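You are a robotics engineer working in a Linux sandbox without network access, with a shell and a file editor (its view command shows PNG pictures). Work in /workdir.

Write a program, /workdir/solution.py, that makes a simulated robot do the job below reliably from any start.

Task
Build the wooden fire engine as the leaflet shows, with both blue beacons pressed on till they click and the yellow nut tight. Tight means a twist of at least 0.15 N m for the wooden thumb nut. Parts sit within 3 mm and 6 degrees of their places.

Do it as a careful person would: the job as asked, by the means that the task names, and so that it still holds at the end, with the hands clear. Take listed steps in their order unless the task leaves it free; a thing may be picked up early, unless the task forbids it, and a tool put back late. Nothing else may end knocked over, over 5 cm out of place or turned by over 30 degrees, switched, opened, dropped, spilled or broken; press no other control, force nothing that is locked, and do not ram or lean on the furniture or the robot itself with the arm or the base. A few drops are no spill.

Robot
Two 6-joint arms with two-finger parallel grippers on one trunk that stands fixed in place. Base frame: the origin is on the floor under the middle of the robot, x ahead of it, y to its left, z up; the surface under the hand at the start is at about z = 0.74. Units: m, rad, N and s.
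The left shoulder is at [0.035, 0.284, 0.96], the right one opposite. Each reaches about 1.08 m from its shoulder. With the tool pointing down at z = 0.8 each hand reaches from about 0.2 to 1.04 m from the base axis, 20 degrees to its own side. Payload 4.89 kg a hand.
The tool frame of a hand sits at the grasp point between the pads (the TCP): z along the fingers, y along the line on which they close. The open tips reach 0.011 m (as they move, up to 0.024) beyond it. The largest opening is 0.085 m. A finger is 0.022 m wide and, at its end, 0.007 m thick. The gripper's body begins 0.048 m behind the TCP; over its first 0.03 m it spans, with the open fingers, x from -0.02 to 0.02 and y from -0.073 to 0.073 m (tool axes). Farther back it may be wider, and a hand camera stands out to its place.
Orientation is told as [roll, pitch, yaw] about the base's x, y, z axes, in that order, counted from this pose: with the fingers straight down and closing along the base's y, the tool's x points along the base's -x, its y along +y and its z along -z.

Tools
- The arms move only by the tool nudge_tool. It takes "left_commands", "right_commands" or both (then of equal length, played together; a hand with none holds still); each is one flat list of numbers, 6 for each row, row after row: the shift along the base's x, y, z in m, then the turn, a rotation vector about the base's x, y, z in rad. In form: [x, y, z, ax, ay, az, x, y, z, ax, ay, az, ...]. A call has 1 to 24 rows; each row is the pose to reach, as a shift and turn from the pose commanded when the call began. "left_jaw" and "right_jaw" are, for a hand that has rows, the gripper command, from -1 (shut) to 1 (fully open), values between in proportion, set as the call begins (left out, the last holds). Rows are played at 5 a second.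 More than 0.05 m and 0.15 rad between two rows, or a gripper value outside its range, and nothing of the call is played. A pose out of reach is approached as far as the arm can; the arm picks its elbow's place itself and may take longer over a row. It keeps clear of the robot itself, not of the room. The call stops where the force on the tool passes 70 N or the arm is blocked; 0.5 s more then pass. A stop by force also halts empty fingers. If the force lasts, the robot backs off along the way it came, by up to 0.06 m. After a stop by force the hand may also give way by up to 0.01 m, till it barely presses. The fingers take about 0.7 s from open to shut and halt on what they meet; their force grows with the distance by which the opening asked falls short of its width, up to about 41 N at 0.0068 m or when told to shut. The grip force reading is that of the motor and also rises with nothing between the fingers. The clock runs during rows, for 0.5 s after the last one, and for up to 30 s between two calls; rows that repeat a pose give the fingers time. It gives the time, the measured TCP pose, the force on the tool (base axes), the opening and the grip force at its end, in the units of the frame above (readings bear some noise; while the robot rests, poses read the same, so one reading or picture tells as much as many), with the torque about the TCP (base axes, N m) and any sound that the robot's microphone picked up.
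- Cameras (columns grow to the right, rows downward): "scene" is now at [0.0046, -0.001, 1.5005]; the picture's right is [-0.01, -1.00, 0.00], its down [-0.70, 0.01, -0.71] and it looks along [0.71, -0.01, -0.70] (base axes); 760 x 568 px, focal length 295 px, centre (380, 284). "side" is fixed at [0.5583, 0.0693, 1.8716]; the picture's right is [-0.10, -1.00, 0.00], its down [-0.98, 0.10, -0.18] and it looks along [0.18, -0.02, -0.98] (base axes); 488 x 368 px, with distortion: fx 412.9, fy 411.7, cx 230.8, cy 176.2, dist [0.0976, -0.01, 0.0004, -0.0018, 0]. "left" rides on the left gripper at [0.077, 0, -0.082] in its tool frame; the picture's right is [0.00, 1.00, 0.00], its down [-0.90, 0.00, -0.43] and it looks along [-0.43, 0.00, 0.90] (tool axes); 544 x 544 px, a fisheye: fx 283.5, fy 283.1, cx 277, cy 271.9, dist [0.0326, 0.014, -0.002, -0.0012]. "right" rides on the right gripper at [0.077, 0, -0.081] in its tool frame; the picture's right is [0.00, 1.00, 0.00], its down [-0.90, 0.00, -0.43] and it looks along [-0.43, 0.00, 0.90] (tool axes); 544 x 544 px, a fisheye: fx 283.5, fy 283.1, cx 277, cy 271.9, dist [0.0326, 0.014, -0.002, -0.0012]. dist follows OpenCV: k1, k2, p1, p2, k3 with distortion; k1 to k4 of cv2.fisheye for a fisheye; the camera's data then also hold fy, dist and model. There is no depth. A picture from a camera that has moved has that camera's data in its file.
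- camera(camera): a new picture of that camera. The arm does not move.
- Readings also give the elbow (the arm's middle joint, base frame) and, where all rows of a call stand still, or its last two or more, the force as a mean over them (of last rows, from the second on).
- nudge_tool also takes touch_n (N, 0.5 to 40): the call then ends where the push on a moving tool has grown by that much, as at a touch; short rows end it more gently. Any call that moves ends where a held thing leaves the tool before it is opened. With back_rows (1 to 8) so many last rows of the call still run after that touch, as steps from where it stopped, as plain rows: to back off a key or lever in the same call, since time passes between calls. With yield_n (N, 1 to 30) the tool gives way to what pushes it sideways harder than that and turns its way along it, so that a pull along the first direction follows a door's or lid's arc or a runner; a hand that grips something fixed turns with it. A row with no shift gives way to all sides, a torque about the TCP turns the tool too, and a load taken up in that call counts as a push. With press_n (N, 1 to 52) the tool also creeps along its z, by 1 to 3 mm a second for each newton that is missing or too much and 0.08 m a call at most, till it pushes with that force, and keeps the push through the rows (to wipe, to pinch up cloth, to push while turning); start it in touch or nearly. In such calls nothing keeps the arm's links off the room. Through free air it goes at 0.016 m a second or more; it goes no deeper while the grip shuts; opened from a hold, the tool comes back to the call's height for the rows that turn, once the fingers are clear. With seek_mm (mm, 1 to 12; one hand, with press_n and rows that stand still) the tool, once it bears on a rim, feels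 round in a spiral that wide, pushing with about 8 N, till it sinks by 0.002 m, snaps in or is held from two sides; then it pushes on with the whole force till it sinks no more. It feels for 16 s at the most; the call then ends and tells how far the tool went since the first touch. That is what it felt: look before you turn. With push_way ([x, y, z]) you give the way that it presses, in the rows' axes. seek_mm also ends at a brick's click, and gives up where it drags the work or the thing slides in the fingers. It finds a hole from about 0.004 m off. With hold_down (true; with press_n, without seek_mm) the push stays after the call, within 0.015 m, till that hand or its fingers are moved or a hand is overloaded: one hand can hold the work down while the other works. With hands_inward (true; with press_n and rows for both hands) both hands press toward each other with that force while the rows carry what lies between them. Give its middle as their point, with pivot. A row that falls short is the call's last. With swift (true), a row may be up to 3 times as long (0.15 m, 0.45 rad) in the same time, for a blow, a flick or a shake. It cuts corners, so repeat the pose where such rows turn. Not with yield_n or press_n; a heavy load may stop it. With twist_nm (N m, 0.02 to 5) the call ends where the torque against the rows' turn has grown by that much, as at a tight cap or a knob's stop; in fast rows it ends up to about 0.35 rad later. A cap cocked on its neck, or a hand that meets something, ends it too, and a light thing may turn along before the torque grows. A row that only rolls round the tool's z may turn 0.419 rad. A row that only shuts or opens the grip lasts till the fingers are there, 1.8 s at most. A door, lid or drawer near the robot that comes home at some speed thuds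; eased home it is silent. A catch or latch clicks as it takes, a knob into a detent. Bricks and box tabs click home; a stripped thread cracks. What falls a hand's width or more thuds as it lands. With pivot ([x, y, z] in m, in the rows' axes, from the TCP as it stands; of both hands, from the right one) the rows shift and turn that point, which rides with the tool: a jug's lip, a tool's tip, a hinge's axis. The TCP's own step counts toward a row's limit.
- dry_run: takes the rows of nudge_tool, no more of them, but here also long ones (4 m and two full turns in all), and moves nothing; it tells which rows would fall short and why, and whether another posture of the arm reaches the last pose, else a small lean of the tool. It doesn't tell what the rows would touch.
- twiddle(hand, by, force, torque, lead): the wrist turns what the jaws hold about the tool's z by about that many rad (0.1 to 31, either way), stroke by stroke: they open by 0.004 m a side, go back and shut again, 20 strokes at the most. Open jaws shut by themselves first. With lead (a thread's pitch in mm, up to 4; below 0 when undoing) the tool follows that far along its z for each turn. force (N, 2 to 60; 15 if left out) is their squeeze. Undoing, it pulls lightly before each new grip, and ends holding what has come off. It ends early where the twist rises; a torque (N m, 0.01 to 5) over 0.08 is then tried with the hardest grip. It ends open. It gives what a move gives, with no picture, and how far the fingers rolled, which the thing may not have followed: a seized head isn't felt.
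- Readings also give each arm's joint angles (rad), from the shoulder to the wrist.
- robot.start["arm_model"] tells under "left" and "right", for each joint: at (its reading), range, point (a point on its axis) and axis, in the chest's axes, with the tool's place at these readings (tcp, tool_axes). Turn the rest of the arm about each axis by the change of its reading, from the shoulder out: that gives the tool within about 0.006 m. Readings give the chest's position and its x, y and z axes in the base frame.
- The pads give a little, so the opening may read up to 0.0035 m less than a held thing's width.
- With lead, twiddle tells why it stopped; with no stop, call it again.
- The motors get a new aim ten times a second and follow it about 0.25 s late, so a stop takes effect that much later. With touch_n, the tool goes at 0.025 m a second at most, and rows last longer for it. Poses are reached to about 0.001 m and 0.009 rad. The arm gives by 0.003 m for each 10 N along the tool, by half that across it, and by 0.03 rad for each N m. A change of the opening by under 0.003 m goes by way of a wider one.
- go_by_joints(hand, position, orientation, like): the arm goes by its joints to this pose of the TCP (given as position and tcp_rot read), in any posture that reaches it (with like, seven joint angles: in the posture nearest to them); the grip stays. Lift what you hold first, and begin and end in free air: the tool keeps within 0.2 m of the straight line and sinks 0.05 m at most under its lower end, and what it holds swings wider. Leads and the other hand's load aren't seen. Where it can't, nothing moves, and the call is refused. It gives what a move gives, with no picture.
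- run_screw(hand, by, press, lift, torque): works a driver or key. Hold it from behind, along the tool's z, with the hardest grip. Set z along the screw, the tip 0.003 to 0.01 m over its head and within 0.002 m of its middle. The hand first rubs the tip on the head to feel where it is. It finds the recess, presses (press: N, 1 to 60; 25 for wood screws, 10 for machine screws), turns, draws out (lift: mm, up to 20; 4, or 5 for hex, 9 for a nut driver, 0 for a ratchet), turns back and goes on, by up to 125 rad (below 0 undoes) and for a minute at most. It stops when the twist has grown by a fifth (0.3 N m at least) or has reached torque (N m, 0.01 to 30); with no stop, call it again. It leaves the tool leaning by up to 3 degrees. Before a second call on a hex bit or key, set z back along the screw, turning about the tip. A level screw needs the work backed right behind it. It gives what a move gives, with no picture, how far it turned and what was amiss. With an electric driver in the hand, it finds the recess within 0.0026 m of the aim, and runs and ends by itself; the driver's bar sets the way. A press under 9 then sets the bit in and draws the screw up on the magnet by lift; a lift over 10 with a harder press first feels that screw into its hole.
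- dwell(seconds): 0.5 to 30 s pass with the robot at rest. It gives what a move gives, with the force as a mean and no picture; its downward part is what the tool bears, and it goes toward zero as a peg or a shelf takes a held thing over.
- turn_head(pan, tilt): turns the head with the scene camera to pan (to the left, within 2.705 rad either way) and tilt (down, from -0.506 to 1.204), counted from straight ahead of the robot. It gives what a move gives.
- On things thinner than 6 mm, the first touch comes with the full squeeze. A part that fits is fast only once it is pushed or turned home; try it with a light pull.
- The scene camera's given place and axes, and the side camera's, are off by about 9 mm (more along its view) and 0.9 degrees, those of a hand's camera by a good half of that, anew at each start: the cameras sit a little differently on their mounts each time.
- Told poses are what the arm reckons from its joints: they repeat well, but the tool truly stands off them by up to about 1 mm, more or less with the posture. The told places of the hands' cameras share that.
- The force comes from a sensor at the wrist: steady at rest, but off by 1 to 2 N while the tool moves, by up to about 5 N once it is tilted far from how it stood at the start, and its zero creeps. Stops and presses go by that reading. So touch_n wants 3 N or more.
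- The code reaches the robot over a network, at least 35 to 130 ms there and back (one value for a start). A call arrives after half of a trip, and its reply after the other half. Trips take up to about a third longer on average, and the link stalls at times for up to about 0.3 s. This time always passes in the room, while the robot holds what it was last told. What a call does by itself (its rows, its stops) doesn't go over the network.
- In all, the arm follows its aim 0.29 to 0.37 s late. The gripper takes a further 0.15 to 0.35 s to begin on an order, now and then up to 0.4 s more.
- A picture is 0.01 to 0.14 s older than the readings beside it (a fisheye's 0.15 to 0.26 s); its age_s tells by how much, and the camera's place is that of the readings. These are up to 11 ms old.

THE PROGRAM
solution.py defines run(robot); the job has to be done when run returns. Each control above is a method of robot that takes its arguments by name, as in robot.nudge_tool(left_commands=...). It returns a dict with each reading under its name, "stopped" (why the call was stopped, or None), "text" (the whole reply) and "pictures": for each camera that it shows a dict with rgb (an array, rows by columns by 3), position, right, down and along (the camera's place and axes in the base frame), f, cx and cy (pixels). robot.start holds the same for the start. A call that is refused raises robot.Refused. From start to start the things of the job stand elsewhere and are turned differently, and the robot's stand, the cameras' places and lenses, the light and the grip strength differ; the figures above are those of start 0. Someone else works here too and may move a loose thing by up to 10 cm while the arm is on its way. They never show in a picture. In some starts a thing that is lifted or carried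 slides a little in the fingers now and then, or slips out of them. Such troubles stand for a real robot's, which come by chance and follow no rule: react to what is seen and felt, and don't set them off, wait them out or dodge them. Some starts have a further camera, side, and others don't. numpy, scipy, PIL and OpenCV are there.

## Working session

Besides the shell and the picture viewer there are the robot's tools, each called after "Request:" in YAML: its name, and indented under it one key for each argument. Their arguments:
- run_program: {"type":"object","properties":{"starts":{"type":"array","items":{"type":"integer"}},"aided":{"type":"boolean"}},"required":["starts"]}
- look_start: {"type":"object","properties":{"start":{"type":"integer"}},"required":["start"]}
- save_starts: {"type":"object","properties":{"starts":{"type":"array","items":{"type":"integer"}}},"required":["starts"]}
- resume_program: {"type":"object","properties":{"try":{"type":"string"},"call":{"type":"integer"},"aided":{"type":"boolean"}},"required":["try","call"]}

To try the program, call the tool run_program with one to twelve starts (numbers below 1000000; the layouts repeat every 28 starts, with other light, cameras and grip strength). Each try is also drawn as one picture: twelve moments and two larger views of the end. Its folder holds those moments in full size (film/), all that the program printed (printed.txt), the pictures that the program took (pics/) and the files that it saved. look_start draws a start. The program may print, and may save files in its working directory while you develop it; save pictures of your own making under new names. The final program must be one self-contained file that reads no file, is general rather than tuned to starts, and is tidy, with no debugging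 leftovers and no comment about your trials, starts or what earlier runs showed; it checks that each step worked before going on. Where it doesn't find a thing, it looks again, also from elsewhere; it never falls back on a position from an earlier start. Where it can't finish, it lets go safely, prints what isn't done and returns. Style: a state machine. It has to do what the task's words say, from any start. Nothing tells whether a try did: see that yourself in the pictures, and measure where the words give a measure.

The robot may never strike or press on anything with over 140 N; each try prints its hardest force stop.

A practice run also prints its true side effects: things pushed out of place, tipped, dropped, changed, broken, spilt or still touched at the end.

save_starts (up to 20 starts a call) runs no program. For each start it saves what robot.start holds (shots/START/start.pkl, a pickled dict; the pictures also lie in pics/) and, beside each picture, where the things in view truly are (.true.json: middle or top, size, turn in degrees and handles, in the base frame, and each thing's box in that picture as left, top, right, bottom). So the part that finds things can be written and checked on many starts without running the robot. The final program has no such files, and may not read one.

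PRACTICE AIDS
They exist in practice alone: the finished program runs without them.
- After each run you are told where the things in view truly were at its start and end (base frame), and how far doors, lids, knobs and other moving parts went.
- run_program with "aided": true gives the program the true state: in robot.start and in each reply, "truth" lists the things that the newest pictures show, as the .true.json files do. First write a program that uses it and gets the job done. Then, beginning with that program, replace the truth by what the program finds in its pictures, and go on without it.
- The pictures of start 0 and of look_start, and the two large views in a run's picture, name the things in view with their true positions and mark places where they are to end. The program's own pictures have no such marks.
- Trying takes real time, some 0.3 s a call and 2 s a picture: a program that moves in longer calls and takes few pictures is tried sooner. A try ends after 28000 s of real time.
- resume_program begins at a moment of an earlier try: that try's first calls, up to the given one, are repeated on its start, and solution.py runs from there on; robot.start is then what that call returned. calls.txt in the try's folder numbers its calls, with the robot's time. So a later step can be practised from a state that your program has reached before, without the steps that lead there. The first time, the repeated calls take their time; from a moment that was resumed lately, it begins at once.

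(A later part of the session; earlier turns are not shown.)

```bash
cd /workdir; cat src/a_geometry.py
```

```text
"""Builds the wooden fire engine of the leaflet with two arms.

The hand cameras are calibrated on the spot, and 3-D models of the parts are fitted to the edges in their
pictures. A planner picks a hand and a grasp that reach both the part and its place without touching anything
else. A state machine (class Builder) takes the leaflet's steps in order and checks each by touch and by sight.
"""
import enum
import functools
import itertools
from collections import Counter, namedtuple

import cv2
import numpy as np
from scipy.linalg import block_diag
from scipy.spatial import cKDTree
from scipy.spatial.transform import Rotation

MM = 0.001
TABLE = 0.74
WIDEST = 0.085  # the gripper's largest opening
UP = np.array([0.0, 0.0, 1.0])
HANDS = ("left", "right")
SIDE = {"left": 1, "right": -1}
OTHER = {"left": "right", "right": "left"}


# ---------------------------------------------------------------------------------------------------- poses

def rotation(vector):
    return Rotation.from_rotvec(vector).as_matrix()


def rotvec(matrix):
    return Rotation.from_matrix(matrix).as_rotvec()


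def spin(yaw):
    c, s = np.cos(yaw), np.sin(yaw)
    return np.array([[c, -s, 0.0], [s, c, 0.0], [0.0, 0.0, 1.0]])


def unit(v):
    return v / (np.linalg.norm(v, axis=-1, keepdims=True) + 1e-12)


def wrap(angle, period=2 * np.pi):
    return (angle + period / 2) % period - period / 2


def ramp(value, low, high):
    return np.clip((value - low) / (high - low), 0, 1)


class Pose:
    """A rigid motion: the turn R, then the shift p."""

    def __init__(self, p=(0, 0, 0), R=None):
        self.p = np.array(p, float)
        self.R = np.eye(3) if R is None else R

    def __matmul__(self, other):
        return Pose(self.R @ other.p + self.p, self.R @ other.R)

    def __call__(self, points):
        return points @ self.R.T + self.p

    def inverse(self):
        return Pose(-self.R.T @ self.p, self.R.T)

    def shifted(self, shift):
        return Pose(self.p + shift, self.R)

    def raised(self, height):
        return self.shifted(UP * height)

    def nudged(self, step):
        """Shifted by step[:3] and turned about its own origin by step[3:]."""
        return Pose(self.p + step[:3], rotation(step[3:]) @ self.R)

    def swung(self, angle, point):
        """Turned about the vertical through the point."""
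        return Pose(point + spin(angle) @ (self.p - point), spin(angle) @ self.R)

    def step_to(self, other):
        return np.r_[other.p - self.p, rotvec(other.R @ self.R.T)]

    @property
    def yaw(self):
        return np.arctan2(self.R[1, 0], self.R[0, 0])

    @property
    def tilt(self):
        return np.arccos(np.clip(self.R[2, 2], -1, 1))


# --------------------------------------------------------------------------------------------------- solids

class Solids:
    """A set of boxes and cylinders (round about their own z), for sight lines and clearances."""

    def __init__(self, centre=(), axes=(), half=(), is_round=()):
        self.centre = np.reshape(centre, (-1, 3))
        self.axes = np.reshape(axes, (-1, 3, 3))
        self.half = np.reshape(half, (-1, 3))
        self.is_round = np.array(is_round, bool)

    @staticmethod
    def box(low, high, axes=None, is_round=False):
        """One solid from its corners in mm, which count along the given axes."""
        low, high = np.minimum(low, high) * MM, np.maximum(low, high) * MM
        axes = np.eye(3) if axes is None else axes
        return Solids(axes @ (low + high) / 2, axes, (high - low) / 2, [is_round])

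    @staticmethod
    def join(groups):
        groups = [Solids(), *groups]
        return Solids(*(np.concatenate([getattr(g, key) for g in groups])
                        for key in ("centre", "axes", "half", "is_round")))

    def at(self, pose):
        return Solids(pose(self.centre), pose.R @ self.axes, self.half, self.is_round)

    def grown(self, margin):
        return Solids(self.centre, self.axes, self.half + margin, self.is_round)

    def some(self, keep):
        return Solids(self.centre[keep], self.axes[keep], self.half[keep], self.is_round[keep])

    def local(self, points):
        """The points in the axes of each solid, as (solid, axis, point)."""
        axes = self.axes.transpose(0, 2, 1)
        return axes @ points.T - axes @ self.centre[:, :, None]

    def distances(self, points):
        """Signed distances, as (solid, point)."""
        q = np.abs(self.local(points))
        q[self.is_round, 0] = np.hypot(q[self.is_round, 0], q[self.is_round, 1])
        q[self.is_round, 1] = 0
        q -= self.half[:, :, None]
        return np.sqrt((np.maximum(q, 0) ** 2).sum(1)) + np.minimum(q.max(1), 0)

    def bounds(self):
        """The lowest and the highest corner of a box along the frame's axes that holds them all."""
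        spans = np.abs(self.axes * self.half[:, None])
        spans = np.where(self.is_round[:, None], np.hypot(spans[..., 0], spans[..., 1]) + spans[..., 2], spans.sum(2))
        return (self.centre - spans).min(0), (self.centre + spans).max(0)

    def gap(self, points, enough):
        """The least distance to any of the points, or enough if it is more."""
        low, high = self.bounds()
        points = points[((points > low - enough) & (points < high + enough)).all(1)]
        return self.distances(points).min(initial=enough)

    def surface(self, spacing):
        """Points all over the solids' faces and edges."""
        points = []
        for centre, axes, half, is_round in zip(self.centre, self.axes, self.half, self.is_round):
            q = np.stack(np.meshgrid(*(np.linspace(-1, 1, int(2 * h / spacing) + 2) for h in half)), -1).reshape(-1, 3)
            q = q[np.abs(q).max(1) > 0.999]
            if is_round:
                q[:, :2] = unit(q[:, :2]) * np.abs(q[:, :2]).max(1, keepdims=True)
            points.append(centre + q * half @ axes.T)
        return np.vstack(points)

    def hide(self, points, eye):
        """Which of the points can't be seen from the eye."""
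        if not len(points):
            return np.zeros(0, bool)
        middle = points.mean(0)
        line = eye - middle
        along = np.clip((self.centre - middle) @ line / (line @ line), 0, 1)
        aside = np.linalg.norm(self.centre - middle - along[:, None] * line, axis=1)
        near = self.some(aside < np.linalg.norm(self.half, axis=1) + np.linalg.norm(points - middle, axis=1).max())
        origin = near.local(points)
        way = near.local(eye[None]) - origin + 1e-12
        half = near.half[:, :, None]
        one, two = (-half - origin) / way, (half - origin) / way
        enter, leave = np.minimum(one, two).max(1), np.maximum(one, two).min(1)
        r = near.is_round
        o, w = origin[r, :2], way[r, :2]
        a, b, c = (w * w).sum(1), (o * w).sum(1), (o * o).sum(1) - half[r, 0] ** 2
        root = np.sqrt(np.maximum(b * b - a * c, 0))
        enter[r], leave[r] = np.maximum(enter[r], (-b - root) / a), np.minimum(leave[r], (-b + root) / a)
        return (np.maximum(enter, 0) < np.minimum(leave, 1)).any(0)


def tip_reach(width):
    """How far the finger tips stand beyond the TCP at an opening; they swing on links."""
    return np.sqrt(0.05715 ** 2 - (width / 2 - 0.0054) ** 2) - 0.0325


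@functools.lru_cache(maxsize=256)
def gripper_solids(width):
    """The gripper with its camera and wrist, in the tool frame."""
    h, tip = width / 2 / MM, tip_reach(width) / MM
    solids = [Solids.box((-20, -42, -105), (20, 42, -54)),
              Solids.box((-39, -39, -200), (39, 39, -102), is_round=True),
              Solids.box((-57, -17, -130), (-30, 17, -85)),
              Solids.box((35, -8, -132), (70, 8, -104)),
              Solids.box((63, -15, -122), (102, 15, -85))]
    for s in (1, -1):
        solids += [Solids.box((-11, s * h, tip - 38), (11, s * (h + 7.5), tip)),
                   Solids.box((-7.5, s * (h + 7), tip - 42), (7.5, s * (h + 14), tip - 6)),
                   Solids.box((-19.5, s * (h + 1), tip - 56), (19.5, s * (h + 15), tip - 38)),
                   Solids.box((-19.5, s * (h / 2 + 3), -90), (19.5, s * (h + 12), tip - 54)),
                   Solids.box((-14, s * (h + 10), tip - 62), (14, s * (h + 33), tip - 44)),
                   Solids.box((-14, s * (h + 10), -100), (14, s * (63 + h / 4), tip - 62))]
    return Solids.join(solids)


# ---------------------------------------------------------------------------------------- models of the parts

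SHARP, SMOOTH, HOLLOW = 0, 1, 2
COLOURS = ("red", "wood", "yellow", "blue", "white", "grey", "black")


class Shape:
    """A part's solids, edges and coloured skin. It is drawn in mm, from the middle of its underside.

    turns: in how many ways it looks the same about its z (0: in any).
    """

    def __init__(self, name, size, turns):
        self.name, self.size, self.turns = name, np.array(size) * MM, turns
        self.solids = Solids()
        self.edges = np.zeros((0, 14))  # point, tangent, the two faces' normals, kind, feature
        self.limbs = np.zeros((0, 9))   # point on the axis, axis, radius, slope, feature
        self.skin = np.zeros((0, 7))    # point, normal, colour
        self.spacing = 3.0 if max(size) > 100 else 2.5 if max(size) > 62 else 1.8
        self.features = itertools.count()

    def _stations(self, length, spacing):
        count = max(1, int(round(length / spacing)))
        return ((np.arange(count) + 0.5) / count)[:, None]

    def add(self, table, points, *columns):
        rows = np.hstack([points * MM] + [np.broadcast_to(c, (len(points), np.shape(c)[-1])) for c in columns])
        setattr(self, table, np.vstack([getattr(self, table), rows]))

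    def line(self, a, b, one, two):
        points = a + (b - a) * self._stations(np.linalg.norm(b - a), self.spacing)
        self.add("edges", points, unit(b - a), one, two, [SHARP, next(self.features)])

    def prism(self, corners, z0, z1, colour):
        corners = np.c_[corners, np.zeros(len(corners))]
        paint = [COLOURS.index(colour)]
        low, span = corners.min(0), np.ptp(corners, axis=0)
        face = np.array([low + span * (u, v, 0) for u in self._stations(span[0], 2 * self.spacing)[:, 0]
                         for v in self._stations(span[1], 2 * self.spacing)[:, 0]])
        for a, b, c in zip(corners, np.roll(corners, -1, 0), np.roll(corners, -2, 0)):
            out = unit(np.cross(b - a, UP))
            self.line(a + UP * z1, b + UP * z1, out, UP)
            self.line(a + UP * z0, b + UP * z0, out, -UP)
            self.line(b + UP * z0, b + UP * z1, out, unit(np.cross(c - b, UP)))
            face = face[(face - a) @ out < -1]
            for z in z0 + (z1 - z0) * self._stations(z1 - z0, 8):
                self.add("skin", a + UP * z + (b - a) * self._stations(np.linalg.norm(b - a), 8), out, paint)
        self.add("skin", face + UP * z1, UP, paint)
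        self.add("skin", face + UP * z0, -UP, paint)
        return self

    def block(self, low, high, colour):
        self.solids = Solids.join([self.solids, Solids.box(low, high)])
        corners = [(low[0], low[1]), (high[0], low[1]), (high[0], high[1]), (low[0], high[1])]
        return self.prism(corners, low[2], high[2], colour)

    def slab(self, colour):
        x, y, z = self.size / MM
        return self.block((-x / 2, -y / 2, 0), (x / 2, y / 2, z), colour)

    def _ring(self, radius, spacing, axes):
        angle = 2 * np.pi * self._stations(max(2 * np.pi * radius, 12 * spacing), spacing)
        return np.cos(angle) * axes[:, 0] + np.sin(angle) * axes[:, 1]

    def _rims(self, profile, origin, axes, painted=()):
        """The circles at the corners of a profile of (radius, height) that has the wood on its left.

        At the painted ones the colour changes, so they show however blunt they are.
        """
        axis = axes[:, 2]
        for before, (r, z), after in zip(profile, profile[1:], profile[2:]):
            a, b = unit(np.subtract((r, z), before)), unit(np.subtract(after, (r, z)))
            kind = SHARP if z in painted else HOLLOW if a[0] * b[1] < a[1] * b[0] else SMOOTH if a @ b > 0.3 else SHARP
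            if kind == HOLLOW and a @ b > 0.3:
                continue
            out = self._ring(r, 0.7 * self.spacing, axes)
            self.add("edges", origin + r * out + z * axis, np.cross(axis, out),
                     a[1] * out - a[0] * axis, b[1] * out - b[0] * axis, [kind, next(self.features)])

    def turned(self, profile, colours, origin=(0, 0, 0), axes=np.eye(3), painted=()):
        """A turned piece, from its profile of (radius, height), bottom to top, with one colour a stretch."""
        origin, axis = np.array(origin, float), axes[:, 2]
        self._rims(profile, origin, axes, painted)
        for (r0, z0), (r1, z1), colour in zip(profile, profile[1:], itertools.cycle(colours.split())):
            length = np.hypot(r1 - r0, z1 - z0)
            if z1 > z0:
                t = self._stations(length, self.spacing)
                self.add("limbs", origin + (z0 + t * (z1 - z0)) * axis, axis, (r0 + t * (r1 - r0)) * MM,
                         [(r1 - r0) / (z1 - z0), next(self.features)])
                r, foot = min(r0, r1), origin @ axes
                self.solids = Solids.join([self.solids, Solids.box(foot + (-r, -r, z0), foot + (r, r, z1), axes, True)])
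            for t in self._stations(length, 2 * self.spacing)[:, 0] if length > 2 and colour != "-" else ():
                r, z = r0 + t * (r1 - r0), z0 + t * (z1 - z0)
                out = self._ring(r, 2 * self.spacing, axes)
                self.add("skin", origin + r * out + z * axis, ((z1 - z0) * out - (r1 - r0) * axis) / length,
                         [COLOURS.index(colour)])
        return self

    def dowel(self, x, y, top, foot):
        self.turned([(5, foot), (4, foot), (4, top - 1.2), (2.8, top), (0, top)], "wood", (x, y, 0))
        self.edges[np.isclose(self.edges[:, 2], (top - 1.2) * MM), 12] = SHARP  # the chamfer catches the light
        return self

    def include(self, other, shift):
        """Takes in another shape at a shift in m."""
        self.solids = Solids.join([self.solids, other.solids.at(Pose(shift))])
        for table in ("edges", "limbs", "skin"):
            rows = getattr(other, table).copy()
            rows[:, :3] += shift
            if table != "skin":
                rows[:, -1] += 1000 * next(self.features)
            setattr(self, table, np.vstack([getattr(self, table), rows]))
        return self

    def drilled(self, places, radius=4.5, top=None):
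        """Holes right through; with top, a recess in the face at that height."""
        z = self.size[2] / MM if top is None else top
        profile = [(radius + 1, z), (radius, z), (radius, 0), (radius + 1, 0)]
        for x, y in places:
            self._rims(profile if top is None else profile[:3], np.array([x, y, 0.0]), np.eye(3))
            self.skin = self.skin[np.hypot(*(self.skin[:, :2] / MM - (x, y)).T) > radius + 1]
        return self

    def cloud(self):
        return self.solids.surface(0.007 if self.size.min() < 0.1 else 0.012)

    def outline(self, eye):
        """Points, tangents and feature numbers of the edges that show from the eye, all in the part's frame."""
        e = self.edges
        sight = unit(eye - e[:, :3])
        one, two = (sight * e[:, 6:9]).sum(1) > 0, (sight * e[:, 9:12]).sum(1) > 0
        e = e[np.select([e[:, 12] == SHARP, e[:, 12] == SMOOTH], [one | two, one ^ two], one & two)]
        points, tangents, features = [e[:, :3]], [e[:, 3:6]], [e[:, 13]]
        centre, axis, radius, slope = self.limbs[:, :3], self.limbs[:, 3:6], self.limbs[:, 6:7], self.limbs[:, 7:8]
        height = ((eye - centre) * axis).sum(1, keepdims=True)
        across = eye - centre - height * axis
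        cos = (radius + slope * height) / (np.linalg.norm(across, axis=1, keepdims=True) + 1e-9)
        shows = np.abs(cos[:, 0]) < 0.98
        for s in (1, -1) if shows.any() else ():
            out = cos * unit(across) + s * np.sqrt(np.maximum(1 - cos ** 2, 0)) * np.cross(axis, unit(across))
            points.append((centre + radius * out)[shows])
            tangents.append(unit(axis + slope * out)[shows])
            features.append(self.limbs[shows, 8])
        points, tangents, features = np.vstack(points), np.vstack(tangents), np.concatenate(features)
        seen = ~self.solids.grown(-0.2 * MM).hide(points, eye)
        return points[seen], tangents[seen], features[seen]


# Places on the chassis in mm: x to its rear, y across, and the height over the table.
BED = 36
CAB_DOWELS = (-92, 16, 121), (-92, -16, 121)
POST, TANK_PEG, LOCKER_PEG = (-46.6, 0, 108), (-10.5, 0, 58), (21.6, 0, 58)
SCREW, REEL_PEG = (57.6, 0, 119), (96, 0, 66)
DRIVER_SEAT, REAR_STAND = (-128, 0, 62), (131, 0, BED)


def chassis_shape():
    shape = Shape("chassis", (307, 94, 121), 1)
    shape.block((-150, -28, 16), (150, 28, BED), "wood").drilled([REAR_STAND[:2]], 11.55, BED)
    shape.block((-157, -30, 18), (-150, 30, 32), "black")
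    for tip in (*CAB_DOWELS, POST, TANK_PEG, LOCKER_PEG, SCREW, REEL_PEG):
        shape.dowel(*tip, BED)
    for x, s in itertools.product((-110, 87), (1, -1)):
        shape.turned([(12, -5.7), (20, -5.7), (21.5, -4), (21.5, 4), (20, 5.7), (12, 5.7)], "black", (x, s * 38, 22),
                     rotation([-s * np.pi / 2, 0, 0]))
    return shape


def ladder_shape():
    shape = Shape("ladder", (142, 38, 12), 2)
    for s in (1, -1):
        shape.block((-71, 16 * s - 3, 0), (71, 16 * s + 3, 12), "wood")
        shape.block((52 * s - 10, -13, 0), (52 * s + 10, 13, 12), "wood")
    for x in (-28, -14, 0, 14, 28):
        shape.turned([(2, -13), (2, 13)], "wood", (x, 0, 6), rotation([np.pi / 2, 0, 0]))
    x, y = np.abs(shape.edges[:, :2].T) / MM
    shape.edges = shape.edges[(np.abs(y - 13) > 0.1) | (np.abs(x - 52) > 10.1)]
    return shape.drilled([(-52, 0), (52, 0)])


def nut_shape():
    shape = Shape("nut", (28, 32.3, 16), 6)
    shape.solids = Solids.join(Solids.box((-14, -8.08, 0), (14, 8.08, 16), spin(k * np.pi / 3)) for k in range(3))
    corners = [spin((k + 0.5) * np.pi / 3)[:2, 0] * 16.17 for k in range(6)]
    return shape.prism(corners, 0, 16, "yellow").drilled([(0, 0)], 4)


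def leaflet_shape():
    """The card leans back on its stand. It is drawn from the middle of its lower edge."""
    shape = Shape("leaflet", (190, 420, 258), 1)
    axes = rotation([0, np.radians(30), 0])
    shape.solids = Solids.join([Solids.box((0, -210, 0), (4, 210, 300), axes), Solids.box((0, -210, 0), (192, 210, 4))])
    front, across, rise = -axes[:, 0], axes[:, 1], axes[:, 2]
    shape.line(-210 * across, 210 * across, front, -rise)
    for s in (1, -1):
        shape.line(210 * s * across, 210 * s * across + 180 * rise, front, s * across)
    shape.add("skin", np.outer(np.linspace(-200, 200, 20), across) + 4 * rise, front, [COLOURS.index("white")])
    return shape


LEAFLET = leaflet_shape()
CARTON = Shape("carton", (150, 200, 100), 2).slab("wood")
CHASSIS = chassis_shape()
CAB = Shape("cab block", (72, 56, 26), 1).slab("red").drilled([(20, 16), (20, -16)]).drilled([(-16, 0)], 11.6)
WALL = Shape("cab wall", (32, 56, 38), 2).slab("white").drilled([(0, 16), (0, -16)])
ROOF = Shape("cab roof", (68, 56, 11), 1).slab("red").drilled([(11, 16), (11, -16)])
TANK = Shape("water tank", (66, 56, 36), 2).slab("red").drilled([(18, 0), (-18, 0)])
LOCKER = Shape("locker", (66, 56, 36), 2).slab("grey").drilled([(18, 0), (-18, 0)])
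DECK = Shape("deck board", (134, 56, 10), 2).slab("wood").drilled([(52, 0), (-52, 0)])
REST = Shape("ladder rest", (22, 44, 14), 2).slab("white").drilled([(0, 0)])
RING = Shape("turntable ring", (38, 38, 14), 0).turned([(0, 0), (19, 0), (19, 14), (0, 14)], "black").drilled([(0, 0)])
LADDER = ladder_shape()
NUT = nut_shape()
REEL = Shape("hose reel", (34, 34, 26), 0).turned(
    [(0, 0), (17, 0), (17, 3), (15, 3), (15, 23), (17, 23), (17, 26), (0, 26)], "red red - - - red red").drilled([(0, 0)])
BEACON = Shape("beacon", (18, 18, 21), 0).turned([(0, 0), (8.6, 0), (8.6, 17), (4, 21), (0, 21)], "blue")
FIGURE = Shape("firefighter", (21.5, 21.5, 61), 0).turned(
    [(0, 0), (9.7, 0), (10.5, 0.8), (10.5, 24.5), (10.5, 29.2), (10.5, 33), (7, 37), (9, 39), (9, 50), (11, 50),
     (11, 51.2), (8.5, 55), (7.5, 58), (4, 61), (0, 61)],
    "black - black yellow black - - wood - - yellow yellow yellow yellow", painted=(24.5, 29.2))


class Step:
    """A step of the leaflet: a part, its seat on the chassis, and the tips of its dowels or the rim of its recess.

    perch: how high over its seat the part comes to rest by itself.
    """

    def __init__(self, shape, seat, tips, perch=0):
        self.shape, self.seat, self.tips, self.perch = shape, Pose(np.array(seat) * MM), np.array(tips) * MM, perch * MM
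        self.entries = self.tips[:, 2] - self.seat.p[2]  # the heights over the seat at which it meets them
        self.guides = Shape("guides", (24, 24, 24), 1)
        for x, y, top in tips:
            if shape is FIGURE:
                self.guides.drilled([(x, y)], 11.6, top)
            else:
                self.guides.dowel(x, y, top, seat[2])


STEPS = (Step(CAB, (-112, 0, BED), CAB_DOWELS),
         Step(FIGURE, (-128, 0, BED), [DRIVER_SEAT]),
         Step(WALL, (-92, 0, 62), CAB_DOWELS),
         Step(ROOF, (-103, 0, 100), CAB_DOWELS),
         Step(BEACON, (-92, 16, 111), CAB_DOWELS[:1]),
         Step(BEACON, (-92, -16, 111), CAB_DOWELS[1:]),
         Step(TANK, (-28.6, 0, BED), [POST, TANK_PEG]),
         Step(LOCKER, (39.6, 0, BED), [SCREW, LOCKER_PEG]),
         Step(DECK, (5.5, 0, 72), [SCREW, POST]),
         Step(REST, (-46.6, 0, 82), [POST]),
         Step(RING, (57.6, 0, 82), [SCREW]),
         Step(LADDER, (5.5, 0, 96), [SCREW, POST]),
         Step(NUT, (57.6, 0, 108), [SCREW], perch=7),
         Step(REEL, (96, 0, BED), [REEL_PEG]),
         Step(FIGURE, (131, 0, 22), [REAR_STAND]))


@functools.lru_cache(maxsize=None)
def engine_shape(count):
    """The chassis with the parts of so many steps on it."""
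    shape = Shape(f"engine after {count} steps", CHASSIS.size / MM, 1).include(CHASSIS, 0 * UP)
    for step in STEPS[:count]:
        shape.include(step.shape, step.seat.p)
    return shape


class Thing:
    """A part and where it is believed to be."""

    def __init__(self, shape, pose):
        self.shape, self.pose = shape, pose

    @property
    def solids(self):
        return self.shape.solids.at(self.pose)

    @property
    def middle(self):
        return self.pose(UP * self.shape.size[2] / 2)

    @property
    def height(self):
        return np.abs(self.pose.R[2]) @ self.shape.size


UPRIGHT = Pose()


@functools.lru_cache(maxsize=None)
def rests(shape):
    """The poses in which a shape can lie on a level plane: upright, or fallen on a side."""
    quarter = np.pi / 2
    falls = [(0, quarter, 0), (quarter, 0, 0), (0, -quarter, 0)][:{1: 3, 2: 2}.get(shape.turns, 1)]
    fallen = [Pose(R=rotation(fall)) for fall in falls]
    return [UPRIGHT] + [pose.raised(-shape.solids.at(pose).bounds()[0][2]) for pose in fallen
                        if np.abs(pose.R[2]) @ shape.size < 4 * shape.size[2]]


def rest_of(thing):
    return max(rests(thing.shape), key=lambda rest: rest.R[2] @ thing.pose.R[2])


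def settled(thing):
    """The thing's pose put level and down on the table."""
    rest = rest_of(thing)
    return Pose([*thing.pose.p[:2], TABLE], spin((thing.pose @ rest.inverse()).yaw)) @ rest


def solids_of(things):
    return Solids.join(thing.solids for thing in things)
```

```bash
cd /workdir; cat src/b_vision.py src/c_search.py
```

```text
# --------------------------------------------------------------------------------------------------- vision

Trace = namedtuple("Trace", "points pixels normals gain features")


class View:
    """A picture of a hand camera. mounts holds, for each hand, the camera's pose in the tool frame."""

    def __init__(self, picture, hand, tool, width, mounts):
        self.hand, self.tool, self.mounts = hand, tool, mounts
        self.focal = np.array([picture["f"], picture["fy"]])
        self.centre = np.array([picture["cx"], picture["cy"]])
        self.dist = picture["dist"]
        self.rgb = np.ascontiguousarray(picture["rgb"])
        solids = gripper_solids(width)
        self.fingers = solids.some(solids.centre[:, 2] > -0.1).at(tool)
        self.slack = Pose()

    @property
    def camera(self):
        return self.tool @ self.mounts[self.hand] @ self.slack

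    def project(self, points):
        camera = self.camera
        q = (points - camera.p) @ camera.R
        r = np.hypot(q[..., 0], q[..., 1]) + 1e-12
        angle = np.minimum(np.arctan2(r, q[..., 2]), 1.5)
        a2, k = angle * angle, self.dist
        scale = angle * (1 + a2 * (k[0] + a2 * (k[1] + a2 * (k[2] + a2 * k[3])))) / r
        return q[..., :2] * scale[..., None] * self.focal + self.centre

    def covers(self, pixels, border=6):
        rows, columns = self.rgb.shape[:2]
        u, v = pixels[..., 0], pixels[..., 1]
        in_lens = np.linalg.norm((pixels - self.centre) / self.focal, axis=-1) < 1.08
        return in_lens & (u > border) & (v > border) & (u < columns - border) & (v < rows - border)

    def blockers(self, things, margin=1.5 * MM):
        return Solids.join([self.fingers, solids_of(things)]).grown(margin)

    def trace(self, thing, blockers):
        """The thing's visible edge points; gain tells the pixels along the normal for each metre of shift."""
        eye = self.camera.p
        points, tangents, features = thing.shape.outline(thing.pose.inverse()(eye))
        points, tangents = thing.pose(points), tangents @ thing.pose.R.T
        keep = self.covers(self.project(points)) & (np.abs((unit(eye - points) * tangents).sum(1)) < 0.97)
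        keep[keep] = ~blockers.hide(points[keep], eye)
        points, tangents, features = points[keep], tangents[keep], features[keep]
        pixels, flow = self.flow(points)
        along = unit(np.einsum("nk,nkp->np", tangents, flow))
        normals = np.c_[-along[:, 1], along[:, 0]]
        return Trace(points, pixels, normals, np.einsum("nkp,np->nk", flow, normals), features)

    def flow(self, points):
        """The points' pixels, and how these move with the points."""
        pixels = self.project(points)
        return pixels, (self.project(points[:, None] + 1e-5 * np.eye(3)) - pixels[:, None]) / 1e-5

    def edge_peaks(self, trace, reach):
        """The picture's edges along each normal of a trace: their offsets (pixels) and their merits (0 to 1)."""
        steps = np.arange(-reach - 1, reach + 1.01, 0.5)
        tangents = np.c_[trace.normals[:, 1], -trace.normals[:, 0]]
        line = trace.pixels[:, None] + steps[:, None] * trace.normals[:, None]
        left, middle, right = (sample(smoothed(self), line + s * tangents[:, None], cv2.INTER_CUBIC)
                               for s in (-1.2, 0, 1.2))
        mean = (left + middle + right) / 3
        slope = np.linalg.norm(mean[:, 2:] - mean[:, :-2], axis=2)
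        before, here, after = slope[:, :-2], slope[:, 1:-1], slope[:, 2:]
        sideways = np.linalg.norm(right - left, axis=2)[:, 2:-2] / 2.4
        floor = 3.0 + 0.025 * mean[:, 2:-2].mean(2)
        merit = here ** 2 / (here ** 2 + 4 * sideways ** 2 + floor ** 2)
        merit *= (here > before) & (here >= after) & (merit > 0.15)
        merit *= np.sqrt(here / (cv2.dilate(here, np.ones((1, 13), np.uint8)) + 1e-6))
        offset = steps[2:-2] + np.clip(0.25 * (after - before) / np.maximum(2 * here - before - after, 1e-6), -0.3, 0.3)
        best = np.argsort(-merit, axis=1)[:, :4]
        return np.take_along_axis(offset, best, 1), np.take_along_axis(merit, best, 1)


def sample(image, pixels, how=cv2.INTER_LINEAR):
    """The image's values at pixels given as (row, column, 2)."""
    return cv2.remap(image, np.ascontiguousarray(pixels, np.float32), None, how, borderMode=cv2.BORDER_REPLICATE)


def smoothed(view):
    return cv2.GaussianBlur(view.rgb.astype(np.float32), (0, 0), 0.7)


def edge_field(image, blur):
    """Two channels that tell the way (as a doubled angle) and the clearness of the edge at each pixel."""
    gx, gy = (cv2.Sobel(image, cv2.CV_32F, k, 1 - k, scale=0.125) for k in (1, 0))
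    total = np.ones((1, 3), np.float32)
    xx, yy, xy = (cv2.GaussianBlur(cv2.transform(m, total), (0, 0), 0.7) for m in (gx * gx, gy * gy, gx * gy))
    energy = xx + yy
    norm = np.maximum(energy, cv2.GaussianBlur(energy, (0, 0), 1.5)) + (2.0 + 0.007 * cv2.transform(image, total)) ** 2
    return cv2.GaussianBlur(cv2.merge([(xx - yy) / norm, 2 * xy / norm]), (0, 0), blur)


def view_edges(view):
    return edge_field(smoothed(view), 1.0)


def doubled(normals):
    return np.c_[normals[:, 0] ** 2 - normals[:, 1] ** 2, 2 * normals[:, 0] * normals[:, 1]]


def slide(views, thing, others, span, step, turns=(0.0,), ways=np.eye(3)[:2], axis=UP):
    """The best pose on a grid of shifts along two ways and of turns about an axis, and its score."""
    grid = np.arange(-round(span / step), round(span / step) + 1) * step
    shifts = np.array(list(itertools.product(grid, grid))) @ ways
    blockers = [view.blockers(others) for view in views]
    best = (-1.0, thing.pose)
    for turn in turns:
        R = rotation(axis * turn)
        trial = Thing(thing.shape, Pose(thing.middle + R @ (thing.pose.p - thing.middle), R @ thing.pose.R))
        score, count = np.zeros(len(shifts)), 20
        for view, blocker in zip(views, blockers):
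            trace = view.trace(trial, blocker)
            if len(trace.points):
                some = slice(None, None, 1 + len(trace.points) // 150)
                field = sample(view_edges(view), view.project(trace.points[some] + shifts[:, None]))
                score += (field * doubled(trace.normals[some])).sum((1, 2))
                count += field.shape[1]
        if score.max() / count > best[0]:
            best = (score.max() / count, trial.pose.shifted(shifts[score.argmax()]))
    return best


def crowding(trace):
    """A low weight for the edge points that have another edge so close by that the two blur into one."""
    weight = np.ones(len(trace.points))
    i, j = cKDTree(trace.pixels).query_pairs(5.0, output_type="ndarray").T
    gap = np.abs(((trace.pixels[i] - trace.pixels[j]) * trace.normals[i]).sum(1))
    close = ((trace.features[i] != trace.features[j]) & (gap > 0.4) & (gap < 3.0)
             & (np.abs((trace.normals[i] * trace.normals[j]).sum(1)) > 0.9))
    weight[i[close]] = weight[j[close]] = 0.15
    return weight


def lever(trace, origin):
    """How the edge points move along their normals when their body shifts, or turns about the origin."""
    return np.c_[trace.gain, np.cross(trace.points - origin, trace.gain)]


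def match(offsets, merits, expected, blur):
    """For each edge point, where its edge lies in the picture and how sure that is."""
    weights = merits * np.exp(-0.5 * ((offsets - expected[:, None]) / blur) ** 2)
    total = weights.sum(1)
    return (weights * offsets).sum(1) / (total + 1e-9), total / (total + 0.25)


def stiffness(shift_mm, turn_deg, axes=np.eye(3)):
    """A prior on a pose, from its spreads along and about the given axes."""
    both = np.kron(np.eye(2), axes)
    spread = np.r_[np.ones(3) * shift_mm * MM, np.radians(np.ones(3) * turn_deg)]
    return both @ np.diag(spread ** -2.0) @ both.T


ON_TABLE = stiffness((20, 20, 0.2), (0.04, 0.04, 5))


def fit(views, thing, others, prior=ON_TABLE, reaches=(4, 2.5), anchor=None):
    """Moves the thing so that its edges fall on those in the pictures."""
    anchor = anchor or thing.pose
    blockers = [view.blockers(others) for view in views]
    for reach in reaches:
        rows = []
        for view, blocker in zip(views, blockers):
            trace = view.trace(thing, blocker)
            if len(trace.points) > 3:
                rows.append((lever(trace, thing.pose.p), *view.edge_peaks(trace, reach), crowding(trace)))
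        if not rows:
            return
        J, offsets, merits, trust = (np.concatenate(column) for column in zip(*rows))
        step, pull = np.zeros(6), prior @ thing.pose.step_to(anchor)
        for blur in np.geomspace(reach / 2, 0.6, 6):
            target, weight = match(offsets, merits, J @ step, blur)
            weighted = J.T * weight * trust
            step = np.linalg.solve(weighted @ J + prior, weighted @ target + pull)
        thing.pose = thing.pose.nudged(step)


def adjust(views, things, reaches):
    """Fits the things, the cameras' mounts and the arm's small error at each picture all together."""
    mounts = views[0].mounts
    keys = [*HANDS, *views, *things]
    slots = {key: np.arange(6) + 6 * k for k, key in enumerate(keys)}
    told, anchors = dict(mounts), [thing.pose for thing in things]
    for reach in reaches:
        priors = [(stiffness(6, 1), (told[hand].inverse() @ mounts[hand]).step_to(Pose())) for hand in HANDS]
        priors += [(stiffness(0.25, 0.04), view.slack.step_to(Pose())) for view in views]
        priors += [(ON_TABLE, thing.pose.step_to(anchor)) for thing, anchor in zip(things, anchors)]
        rows = []
        for view, thing in itertools.product(views, things):
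            if np.linalg.norm(thing.pose.p - view.camera.p) > 0.5:
                continue
            trace = view.trace(thing, view.blockers([t for t in things if t is not thing], 2.5 * MM))
            if len(trace.points) > 10:
                seen = -lever(trace, view.camera.p) @ np.kron(np.eye(2), view.camera.R)
                rows.append((np.r_[slots[view.hand], slots[view], slots[thing]],
                             np.c_[seen, seen, lever(trace, thing.pose.p)], *view.edge_peaks(trace, reach),
                             crowding(trace)))
        step = np.zeros(6 * len(keys))
        for blur in np.geomspace(reach / 2, 0.6, 5):
            A = block_diag(*(prior for prior, _ in priors))
            b = np.concatenate([prior @ way for prior, way in priors])
            for slot, J, offsets, merits, trust in rows:
                target, weight = match(offsets, merits, J @ step[slot], blur)
                weighted = J.T * weight * trust
                A[np.ix_(slot, slot)] += weighted @ J
                b[slot] += weighted @ target
            step = np.linalg.solve(A, b)
        for hand in HANDS:
            mounts[hand] = mounts[hand] @ Pose().nudged(step[slots[hand]])
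        for view in views:
            view.slack = view.slack @ Pose().nudged(step[slots[view]])
        for thing in things:
            thing.pose = thing.pose.nudged(step[slots[thing]])


def calibrate(views, chassis):
    """Finds the cameras' mounts from where each picture shows the roughly known chassis."""
    mounts = views[0].mounts
    rows = []
    for view in views:
        if len(view.trace(chassis, view.blockers([])).points) < 200:
            continue
        score, pose = slide([view], chassis, [], 0.024, 0.002, np.radians([-4, -2, 0, 2, 4]))
        seen = Thing(CHASSIS, pose)
        fit([view], seen, [], stiffness(6, (0.7, 0.7, 3)), (6, 4, 2.5))
        trace = view.trace(seen, view.blockers([]))
        if score > 0.2 and len(trace.points) > 100:
            J = np.zeros((len(trace.points), 18))
            k = 6 * HANDS.index(view.hand)
            J[:, k:k + 6] = -lever(trace, view.camera.p) @ np.kron(np.eye(2), view.camera.R)
            J[:, 12:] = lever(trace, seen.pose.p)
            rows.append((J, J[:, 12:] @ chassis.pose.step_to(seen.pose)))
    weights, step = np.ones(len(rows)), np.zeros(18)
    for _ in range(12 if rows else 0):
        A = block_diag(stiffness(3, 0.3), stiffness(3, 0.3), 30 * ON_TABLE)
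        step = np.linalg.solve(A + sum(w * J.T @ J for w, (J, _) in zip(weights, rows)),
                               sum(w * J.T @ d for w, (J, d) in zip(weights, rows)))
        weights = np.array([1 / (1 + np.mean((J @ step - d) ** 2)) for J, d in rows])
    for k, hand in enumerate(HANDS):
        mounts[hand] = mounts[hand] @ Pose().nudged(step[6 * k:6 * k + 6])
    chassis.pose = chassis.pose.nudged(step[12:] * (1, 1, 0, 0, 0, 1))
    adjust(views, [chassis], (4, 2.5))


# ------------------------------------------------------------------------------------------- finding things

WORK_AREA = np.array([[0.48, -0.78], [1.30, 0.78]])


def level_grid(area, cell, z):
    x, y = np.meshgrid(np.arange(*area[:, 0], cell), np.arange(*area[:, 1], cell), indexing="ij")
    return np.stack([x, y, np.full_like(x, z)], -1)


def colour_maps(view):
    """For each of COLOURS, how well each pixel fits it. The table serves as the grey card."""
    rgb = smoothed(view)
    floor = level_grid(np.array([[0.62, -0.5], [1.02, 0.5]]), 0.01, TABLE).reshape(-1, 3)
    floor = floor[view.covers(view.project(floor))]
    floor = floor[~view.blockers([], 3 * MM).hide(floor, view.camera.p)]
    floor = floor[np.argsort(np.linalg.norm(floor - view.camera.p, axis=1))[:1500]]
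    card = sample(rgb, view.project(floor)[None])[0] if len(floor) > 50 else rgb[100:300:8, 100:450:8].reshape(-1, 3)
    tint = np.median((card + 1) / (card.mean(1, keepdims=True) + 1), 0)
    r, g, b = cv2.split(np.log(rgb / tint + 10))
    light = rgb.mean(2) / (np.percentile(card.mean(1), 60) + 1)
    warm, golden = r - g, g - b
    red = ramp(warm - golden, 0.12, 0.3) * ramp(warm, 0.1, 0.2)
    yellow = ramp(golden - warm, 0.25, 0.4)
    wood = ramp(golden, 0.08, 0.16) * (1 - red) * (1 - yellow)
    blue = ramp(-warm - golden, 0.18, 0.35)
    plain = (1 - red) * (1 - ramp(golden, 0.1, 0.2))
    maps = (red, wood, yellow, blue, plain * (1 - blue) * ramp(light, 0.6, 1.1),
            plain * (1 - blue) * ramp(light, 0.2, 0.4), plain * ramp(light, 0.85, 0.55))
    return [(255 * m).astype(np.uint8) for m in maps]


def nearest_views(views, thing, count=4):
    """The views that show the thing best."""
    probes = thing.pose(thing.shape.edges[::15, :3])

    def merit(view):
        shown = view.covers(view.project(probes)) & ~view.blockers([]).hide(probes, view.camera.p)
        return shown.mean() / np.linalg.norm(view.camera.p - thing.middle)
    return sorted(views, key=merit, reverse=True)[:count]


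def plainly_shown(view, thing, others):
    """Whether the view is near enough and open enough to tell if the thing is there."""
    if np.linalg.norm(view.camera.p - thing.middle) > 0.36:
        return False
    whole = len(thing.shape.outline(thing.pose.inverse()(view.camera.p))[0])
    return len(view.trace(thing, view.blockers(others, 3 * MM)).points) > min(0.6 * whole, 200)


def agreement(views, thing, others):
    """The shares of the thing's edges and of its colours that the pictures bear out."""
    edges, colours = [np.zeros(10)], [np.full(2, 0.5)]
    shape, pose = thing.shape, thing.pose
    points, normals = pose(shape.skin[:, :3]), shape.skin[:, 3:6] @ pose.R.T
    paints = shape.skin[:, 6].astype(int)
    paints[paints == COLOURS.index("white")] = COLOURS.index("grey")  # as it looks in the shade
    for view in views:
        blockers, eye = view.blockers(others), view.camera.p
        trace = view.trace(thing, blockers)
        if len(trace.points):
            offsets, merits = view.edge_peaks(trace, 2.5)
            found = (ramp(merits, 0.1, 0.5) * np.exp(-0.5 * (offsets / 1.1) ** 2)).max(1)
            edges.append(found[(crowding(trace) > 0.5) | (np.arange(len(found)) % 4 == 0)])
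        pixels = view.project(points)
        shown = view.covers(pixels) & ((unit(eye - points) * normals).sum(1) > 0.3)
        shown[shown] = ~Solids.join([blockers, thing.solids.grown(-0.3 * MM)]).hide(points[shown], eye)
        for paint in np.unique(paints[shown]):
            colours.append(sample(colour_maps(view)[paint], pixels[None, shown & (paints == paint)])[0] / 255)
    return np.concatenate(edges).mean(), np.concatenate(colours).mean()


def rate(views, thing, others):
    """How sure it is, from 0 to 1, that the thing is where it is believed to be."""
    edges, colours = agreement(views, thing, others)
    return edges * ramp(colours, 0.2, 0.85)


def open_pixels(view, things):
    """A mask of the pixels that show neither the gripper nor any of the things."""
    rows, columns = view.rgb.shape[:2]
    mask = view.covers(np.stack(np.meshgrid(np.arange(columns), np.arange(rows)), -1)).astype(np.uint8)
    solids = Solids.join([view.fingers.grown(3 * MM), solids_of(things).grown(2 * MM)])
    lattice = np.array(list(itertools.product((-1, 0, 1), repeat=3)))
    for centre, axes, half in zip(solids.centre, solids.axes, solids.half):
        cuts = np.ceil(half / 0.03).astype(int)
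        for piece in itertools.product(*(np.arange(1 - n, n, 2) for n in cuts)):
            pixels = view.project(centre + (lattice + piece) * half / cuts @ axes.T)
            cv2.fillConvexPoly(mask, cv2.convexHull(pixels.round().astype(np.int32)), 0)
    return mask.astype(np.float32)


class Plan:
    """Maps of level planes over the table, merged from several views. What lies at a plane's height comes out
    sharp in its map; all else is smeared."""

    def __init__(self, views, known, area=WORK_AREA, cell=2 * MM):
        self.views, self.area, self.cell = views, area, cell
        self.masks = [open_pixels(view, known) for view in views]
        self.levels = {}

    def level(self, height):
        """The edge field and the colour maps at a height over the table."""
        key = int(round(height / 0.005))
        if key not in self.levels:
            grid = level_grid(self.area, self.cell, TABLE + key * 0.005)
            merged = np.zeros(grid.shape[:2] + (2 + len(COLOURS),), np.float32)
            total = np.full(grid.shape[:2], 0.03, np.float32)
            for view, mask in zip(self.views, self.masks):
                eye = view.camera.p
                low, high = ((eye[:2] + [[-0.42], [0.42]] - self.area[0]) / self.cell).astype(int).clip(0)
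                part = np.s_[low[0]:high[0], low[1]:high[1]]
                if min(grid[part].shape[:2]) < 4:
                    continue
                pixels = view.project(grid[part]).astype(np.float32)
                steep = unit(eye - grid[part])[..., 2].astype(np.float32)
                weight = cv2.erode(sample(mask, pixels), None) * ramp(steep, 0.5, 1.0) ** 2
                layers = [sample(m, pixels) / np.float32(255) for m in colour_maps(view)]
                merged[part] += weight[..., None] * np.dstack([edge_field(sample(smoothed(view), pixels), 0.6), *layers])
                total[part] += weight
            self.levels[key] = merged / total[..., None]
        return self.levels[key][..., :2], self.levels[key][..., 2:]

    def candidates(self, shape, rest, count):
        """The likeliest poses of a shape that lies on the table in a given way, from its outline seen from above."""
        points, tangents, _ = shape.outline(rest.inverse()(UP * 0.6))
        points, tangents = rest(points), tangents @ rest.R.T
        height = np.median(points[:, 2])
        level = np.abs(points[:, 2] - height) < 0.012
        skin = shape.skin[shape.skin[:, 3:6] @ rest.R[2] > 0.3]
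        edges, colours = self.level(height)
        edges = cv2.split(np.ascontiguousarray(edges))
        spread = rest(skin[:, :3])[:, :2].std(0).mean()
        colour = cv2.GaussianBlur(colours[..., np.bincount(skin[:, 6].astype(int)).argmax()].copy(), (0, 0),
                                  0.7 * spread / self.cell)
        radius = np.linalg.norm(points[:, :2], axis=1).max()
        reach = int(radius / self.cell) + 2
        turns = shape.turns if rest is UPRIGHT else 1
        period = 2 * np.pi / max(turns, 1)
        yaws = np.linspace(0, period, int(period * radius / (2 * self.cell)) + 1 if turns else 1, endpoint=False)
        best, best_yaw = np.zeros_like(colour), np.zeros_like(colour)
        for yaw in yaws:
            cells = ((points[level] @ spin(yaw).T)[:, :2] / self.cell).round().astype(int) + reach
            kernel = np.zeros((2 * reach + 1, 2 * reach + 1, 2), np.float32)
            np.add.at(kernel, tuple(cells.T), doubled((tangents[level] @ spin(yaw).T)[:, :2] * (1, -1)) / len(cells))
            score = sum(cv2.filter2D(e, -1, k) for e, k in zip(edges, cv2.split(kernel)))
            best_yaw[score > best] = yaw
            best = np.maximum(best, score)
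        best *= ramp(colour, 0.1, 0.5)
        poses = []
        while len(poses) < count and best.max() > 0.04:
            i, j = np.unravel_index(best.argmax(), best.shape)
            poses.append(Pose([*(self.area[0] + np.array([i, j]) * self.cell), TABLE], spin(best_yaw[i, j])) @ rest)
            cv2.circle(best, (int(j), int(i)), int(max(0.012, radius / 3 - 0.02) / self.cell), 0, -1)
        return poses


def about_turn(thing):
    """The thing's pose after half a turn on the spot."""
    return thing.pose.swung(np.pi, thing.middle)


def overlap(one, two):
    if np.linalg.norm(one.middle - two.middle) > (np.linalg.norm(one.shape.size) + np.linalg.norm(two.shape.size)) / 2:
        return False
    return any(a.solids.distances(np.vstack([b.pose(b.shape.skin[:, :3]), b.solids.centre])).min() < -2.5 * MM
               for a, b in ((one, two), (two, one)))


def find_large(plan, shape, tries):
    """A large thing, to within a centimetre or so even where the views aren't calibrated yet."""
    best = (0.2, None)
    for pose in plan.candidates(shape, UPRIGHT, tries):
        for trial in (Thing(shape, pose), Thing(shape, about_turn(Thing(shape, pose)))):
            fits = [slide([view], trial, [], 0.026, 0.002, np.radians([-4, -2, 0, 2, 4]))
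                    for view in nearest_views(plan.views, trial, 2)]
            score = np.mean([score for score, _ in fits])
            if score > best[0]:
                best = (score, Thing(shape, fits[0][1]))
    find_large.score = best[0]  # DEV
    return best[1]


SURE = 0.42      # the least rating at which a thing counts as found
DOUBTFUL = 0.25  # under this rating a thing counts as gone from where it was


def find_parts(views, wanted, known, area=WORK_AREA, fallen=False):
    """As many of the wanted shapes as the views show beside the known things."""
    plan = Plan(views, known, area)
    trials = []
    for shape in dict.fromkeys(wanted):
        for rest in rests(shape) if fallen else [UPRIGHT]:
            for pose in plan.candidates(shape, rest, 4 + wanted.count(shape)):
                one_way = shape.turns == 1 or rest is not UPRIGHT
                for start in (pose, about_turn(Thing(shape, pose)))[:1 + one_way]:
                    thing = Thing(shape, start)
                    near = nearest_views(views, thing)
                    fit(near, thing, known)
                    trials.append((rate(near, thing, known), thing))
    found, wanted = [], list(wanted)
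    for rating, thing in sorted(trials, key=lambda trial: -trial[0]):
        thing.rating = rating  # DEV
        if rating > SURE and thing.shape in wanted and not any(overlap(thing, other) for other in known + found):
            wanted.remove(thing.shape)
            found.append(thing)
    find_parts.trials = trials  # DEV
    return found


def sight_load(view, shape, held):
    """The pose of a held part in the tool frame. It may have slid down and tipped between the pads since held."""
    closing, before = view.tool.R[:, 1], view.tool @ held
    level = unit(np.cross(closing, UP))
    axes = np.c_[level, closing, np.cross(level, closing)]
    firm, slid = stiffness((0.3, 0.3, 0.05), (0.03, 0.08, 0.03), axes), stiffness((0.1, 0.3, 1), (0.03, 0.3, 0.03), axes)
    trials = []
    for drop in (0, 2, 4, 6, 8, 11, 14):
        part = Thing(shape, before.raised(-drop * MM))
        fit([view], part, [], slid if drop else firm, (3, 2.5))
        aside, _, sunk = (before.p - part.pose.p) @ axes / MM
        doubt = 0.03 * bool(drop) + 0.005 * abs(sunk) + 0.04 * aside ** 2
        trials.append((agreement([view], part, [])[0] - doubt, view.tool.inverse() @ part.pose))
    log("  in hand", np.round([t[0] for t in trials], 2), held.step_to(max(trials, key=lambda t: t[0])[1]) * 1000)  # DEV
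    return max(trials, key=lambda trial: trial[0])[1]
```

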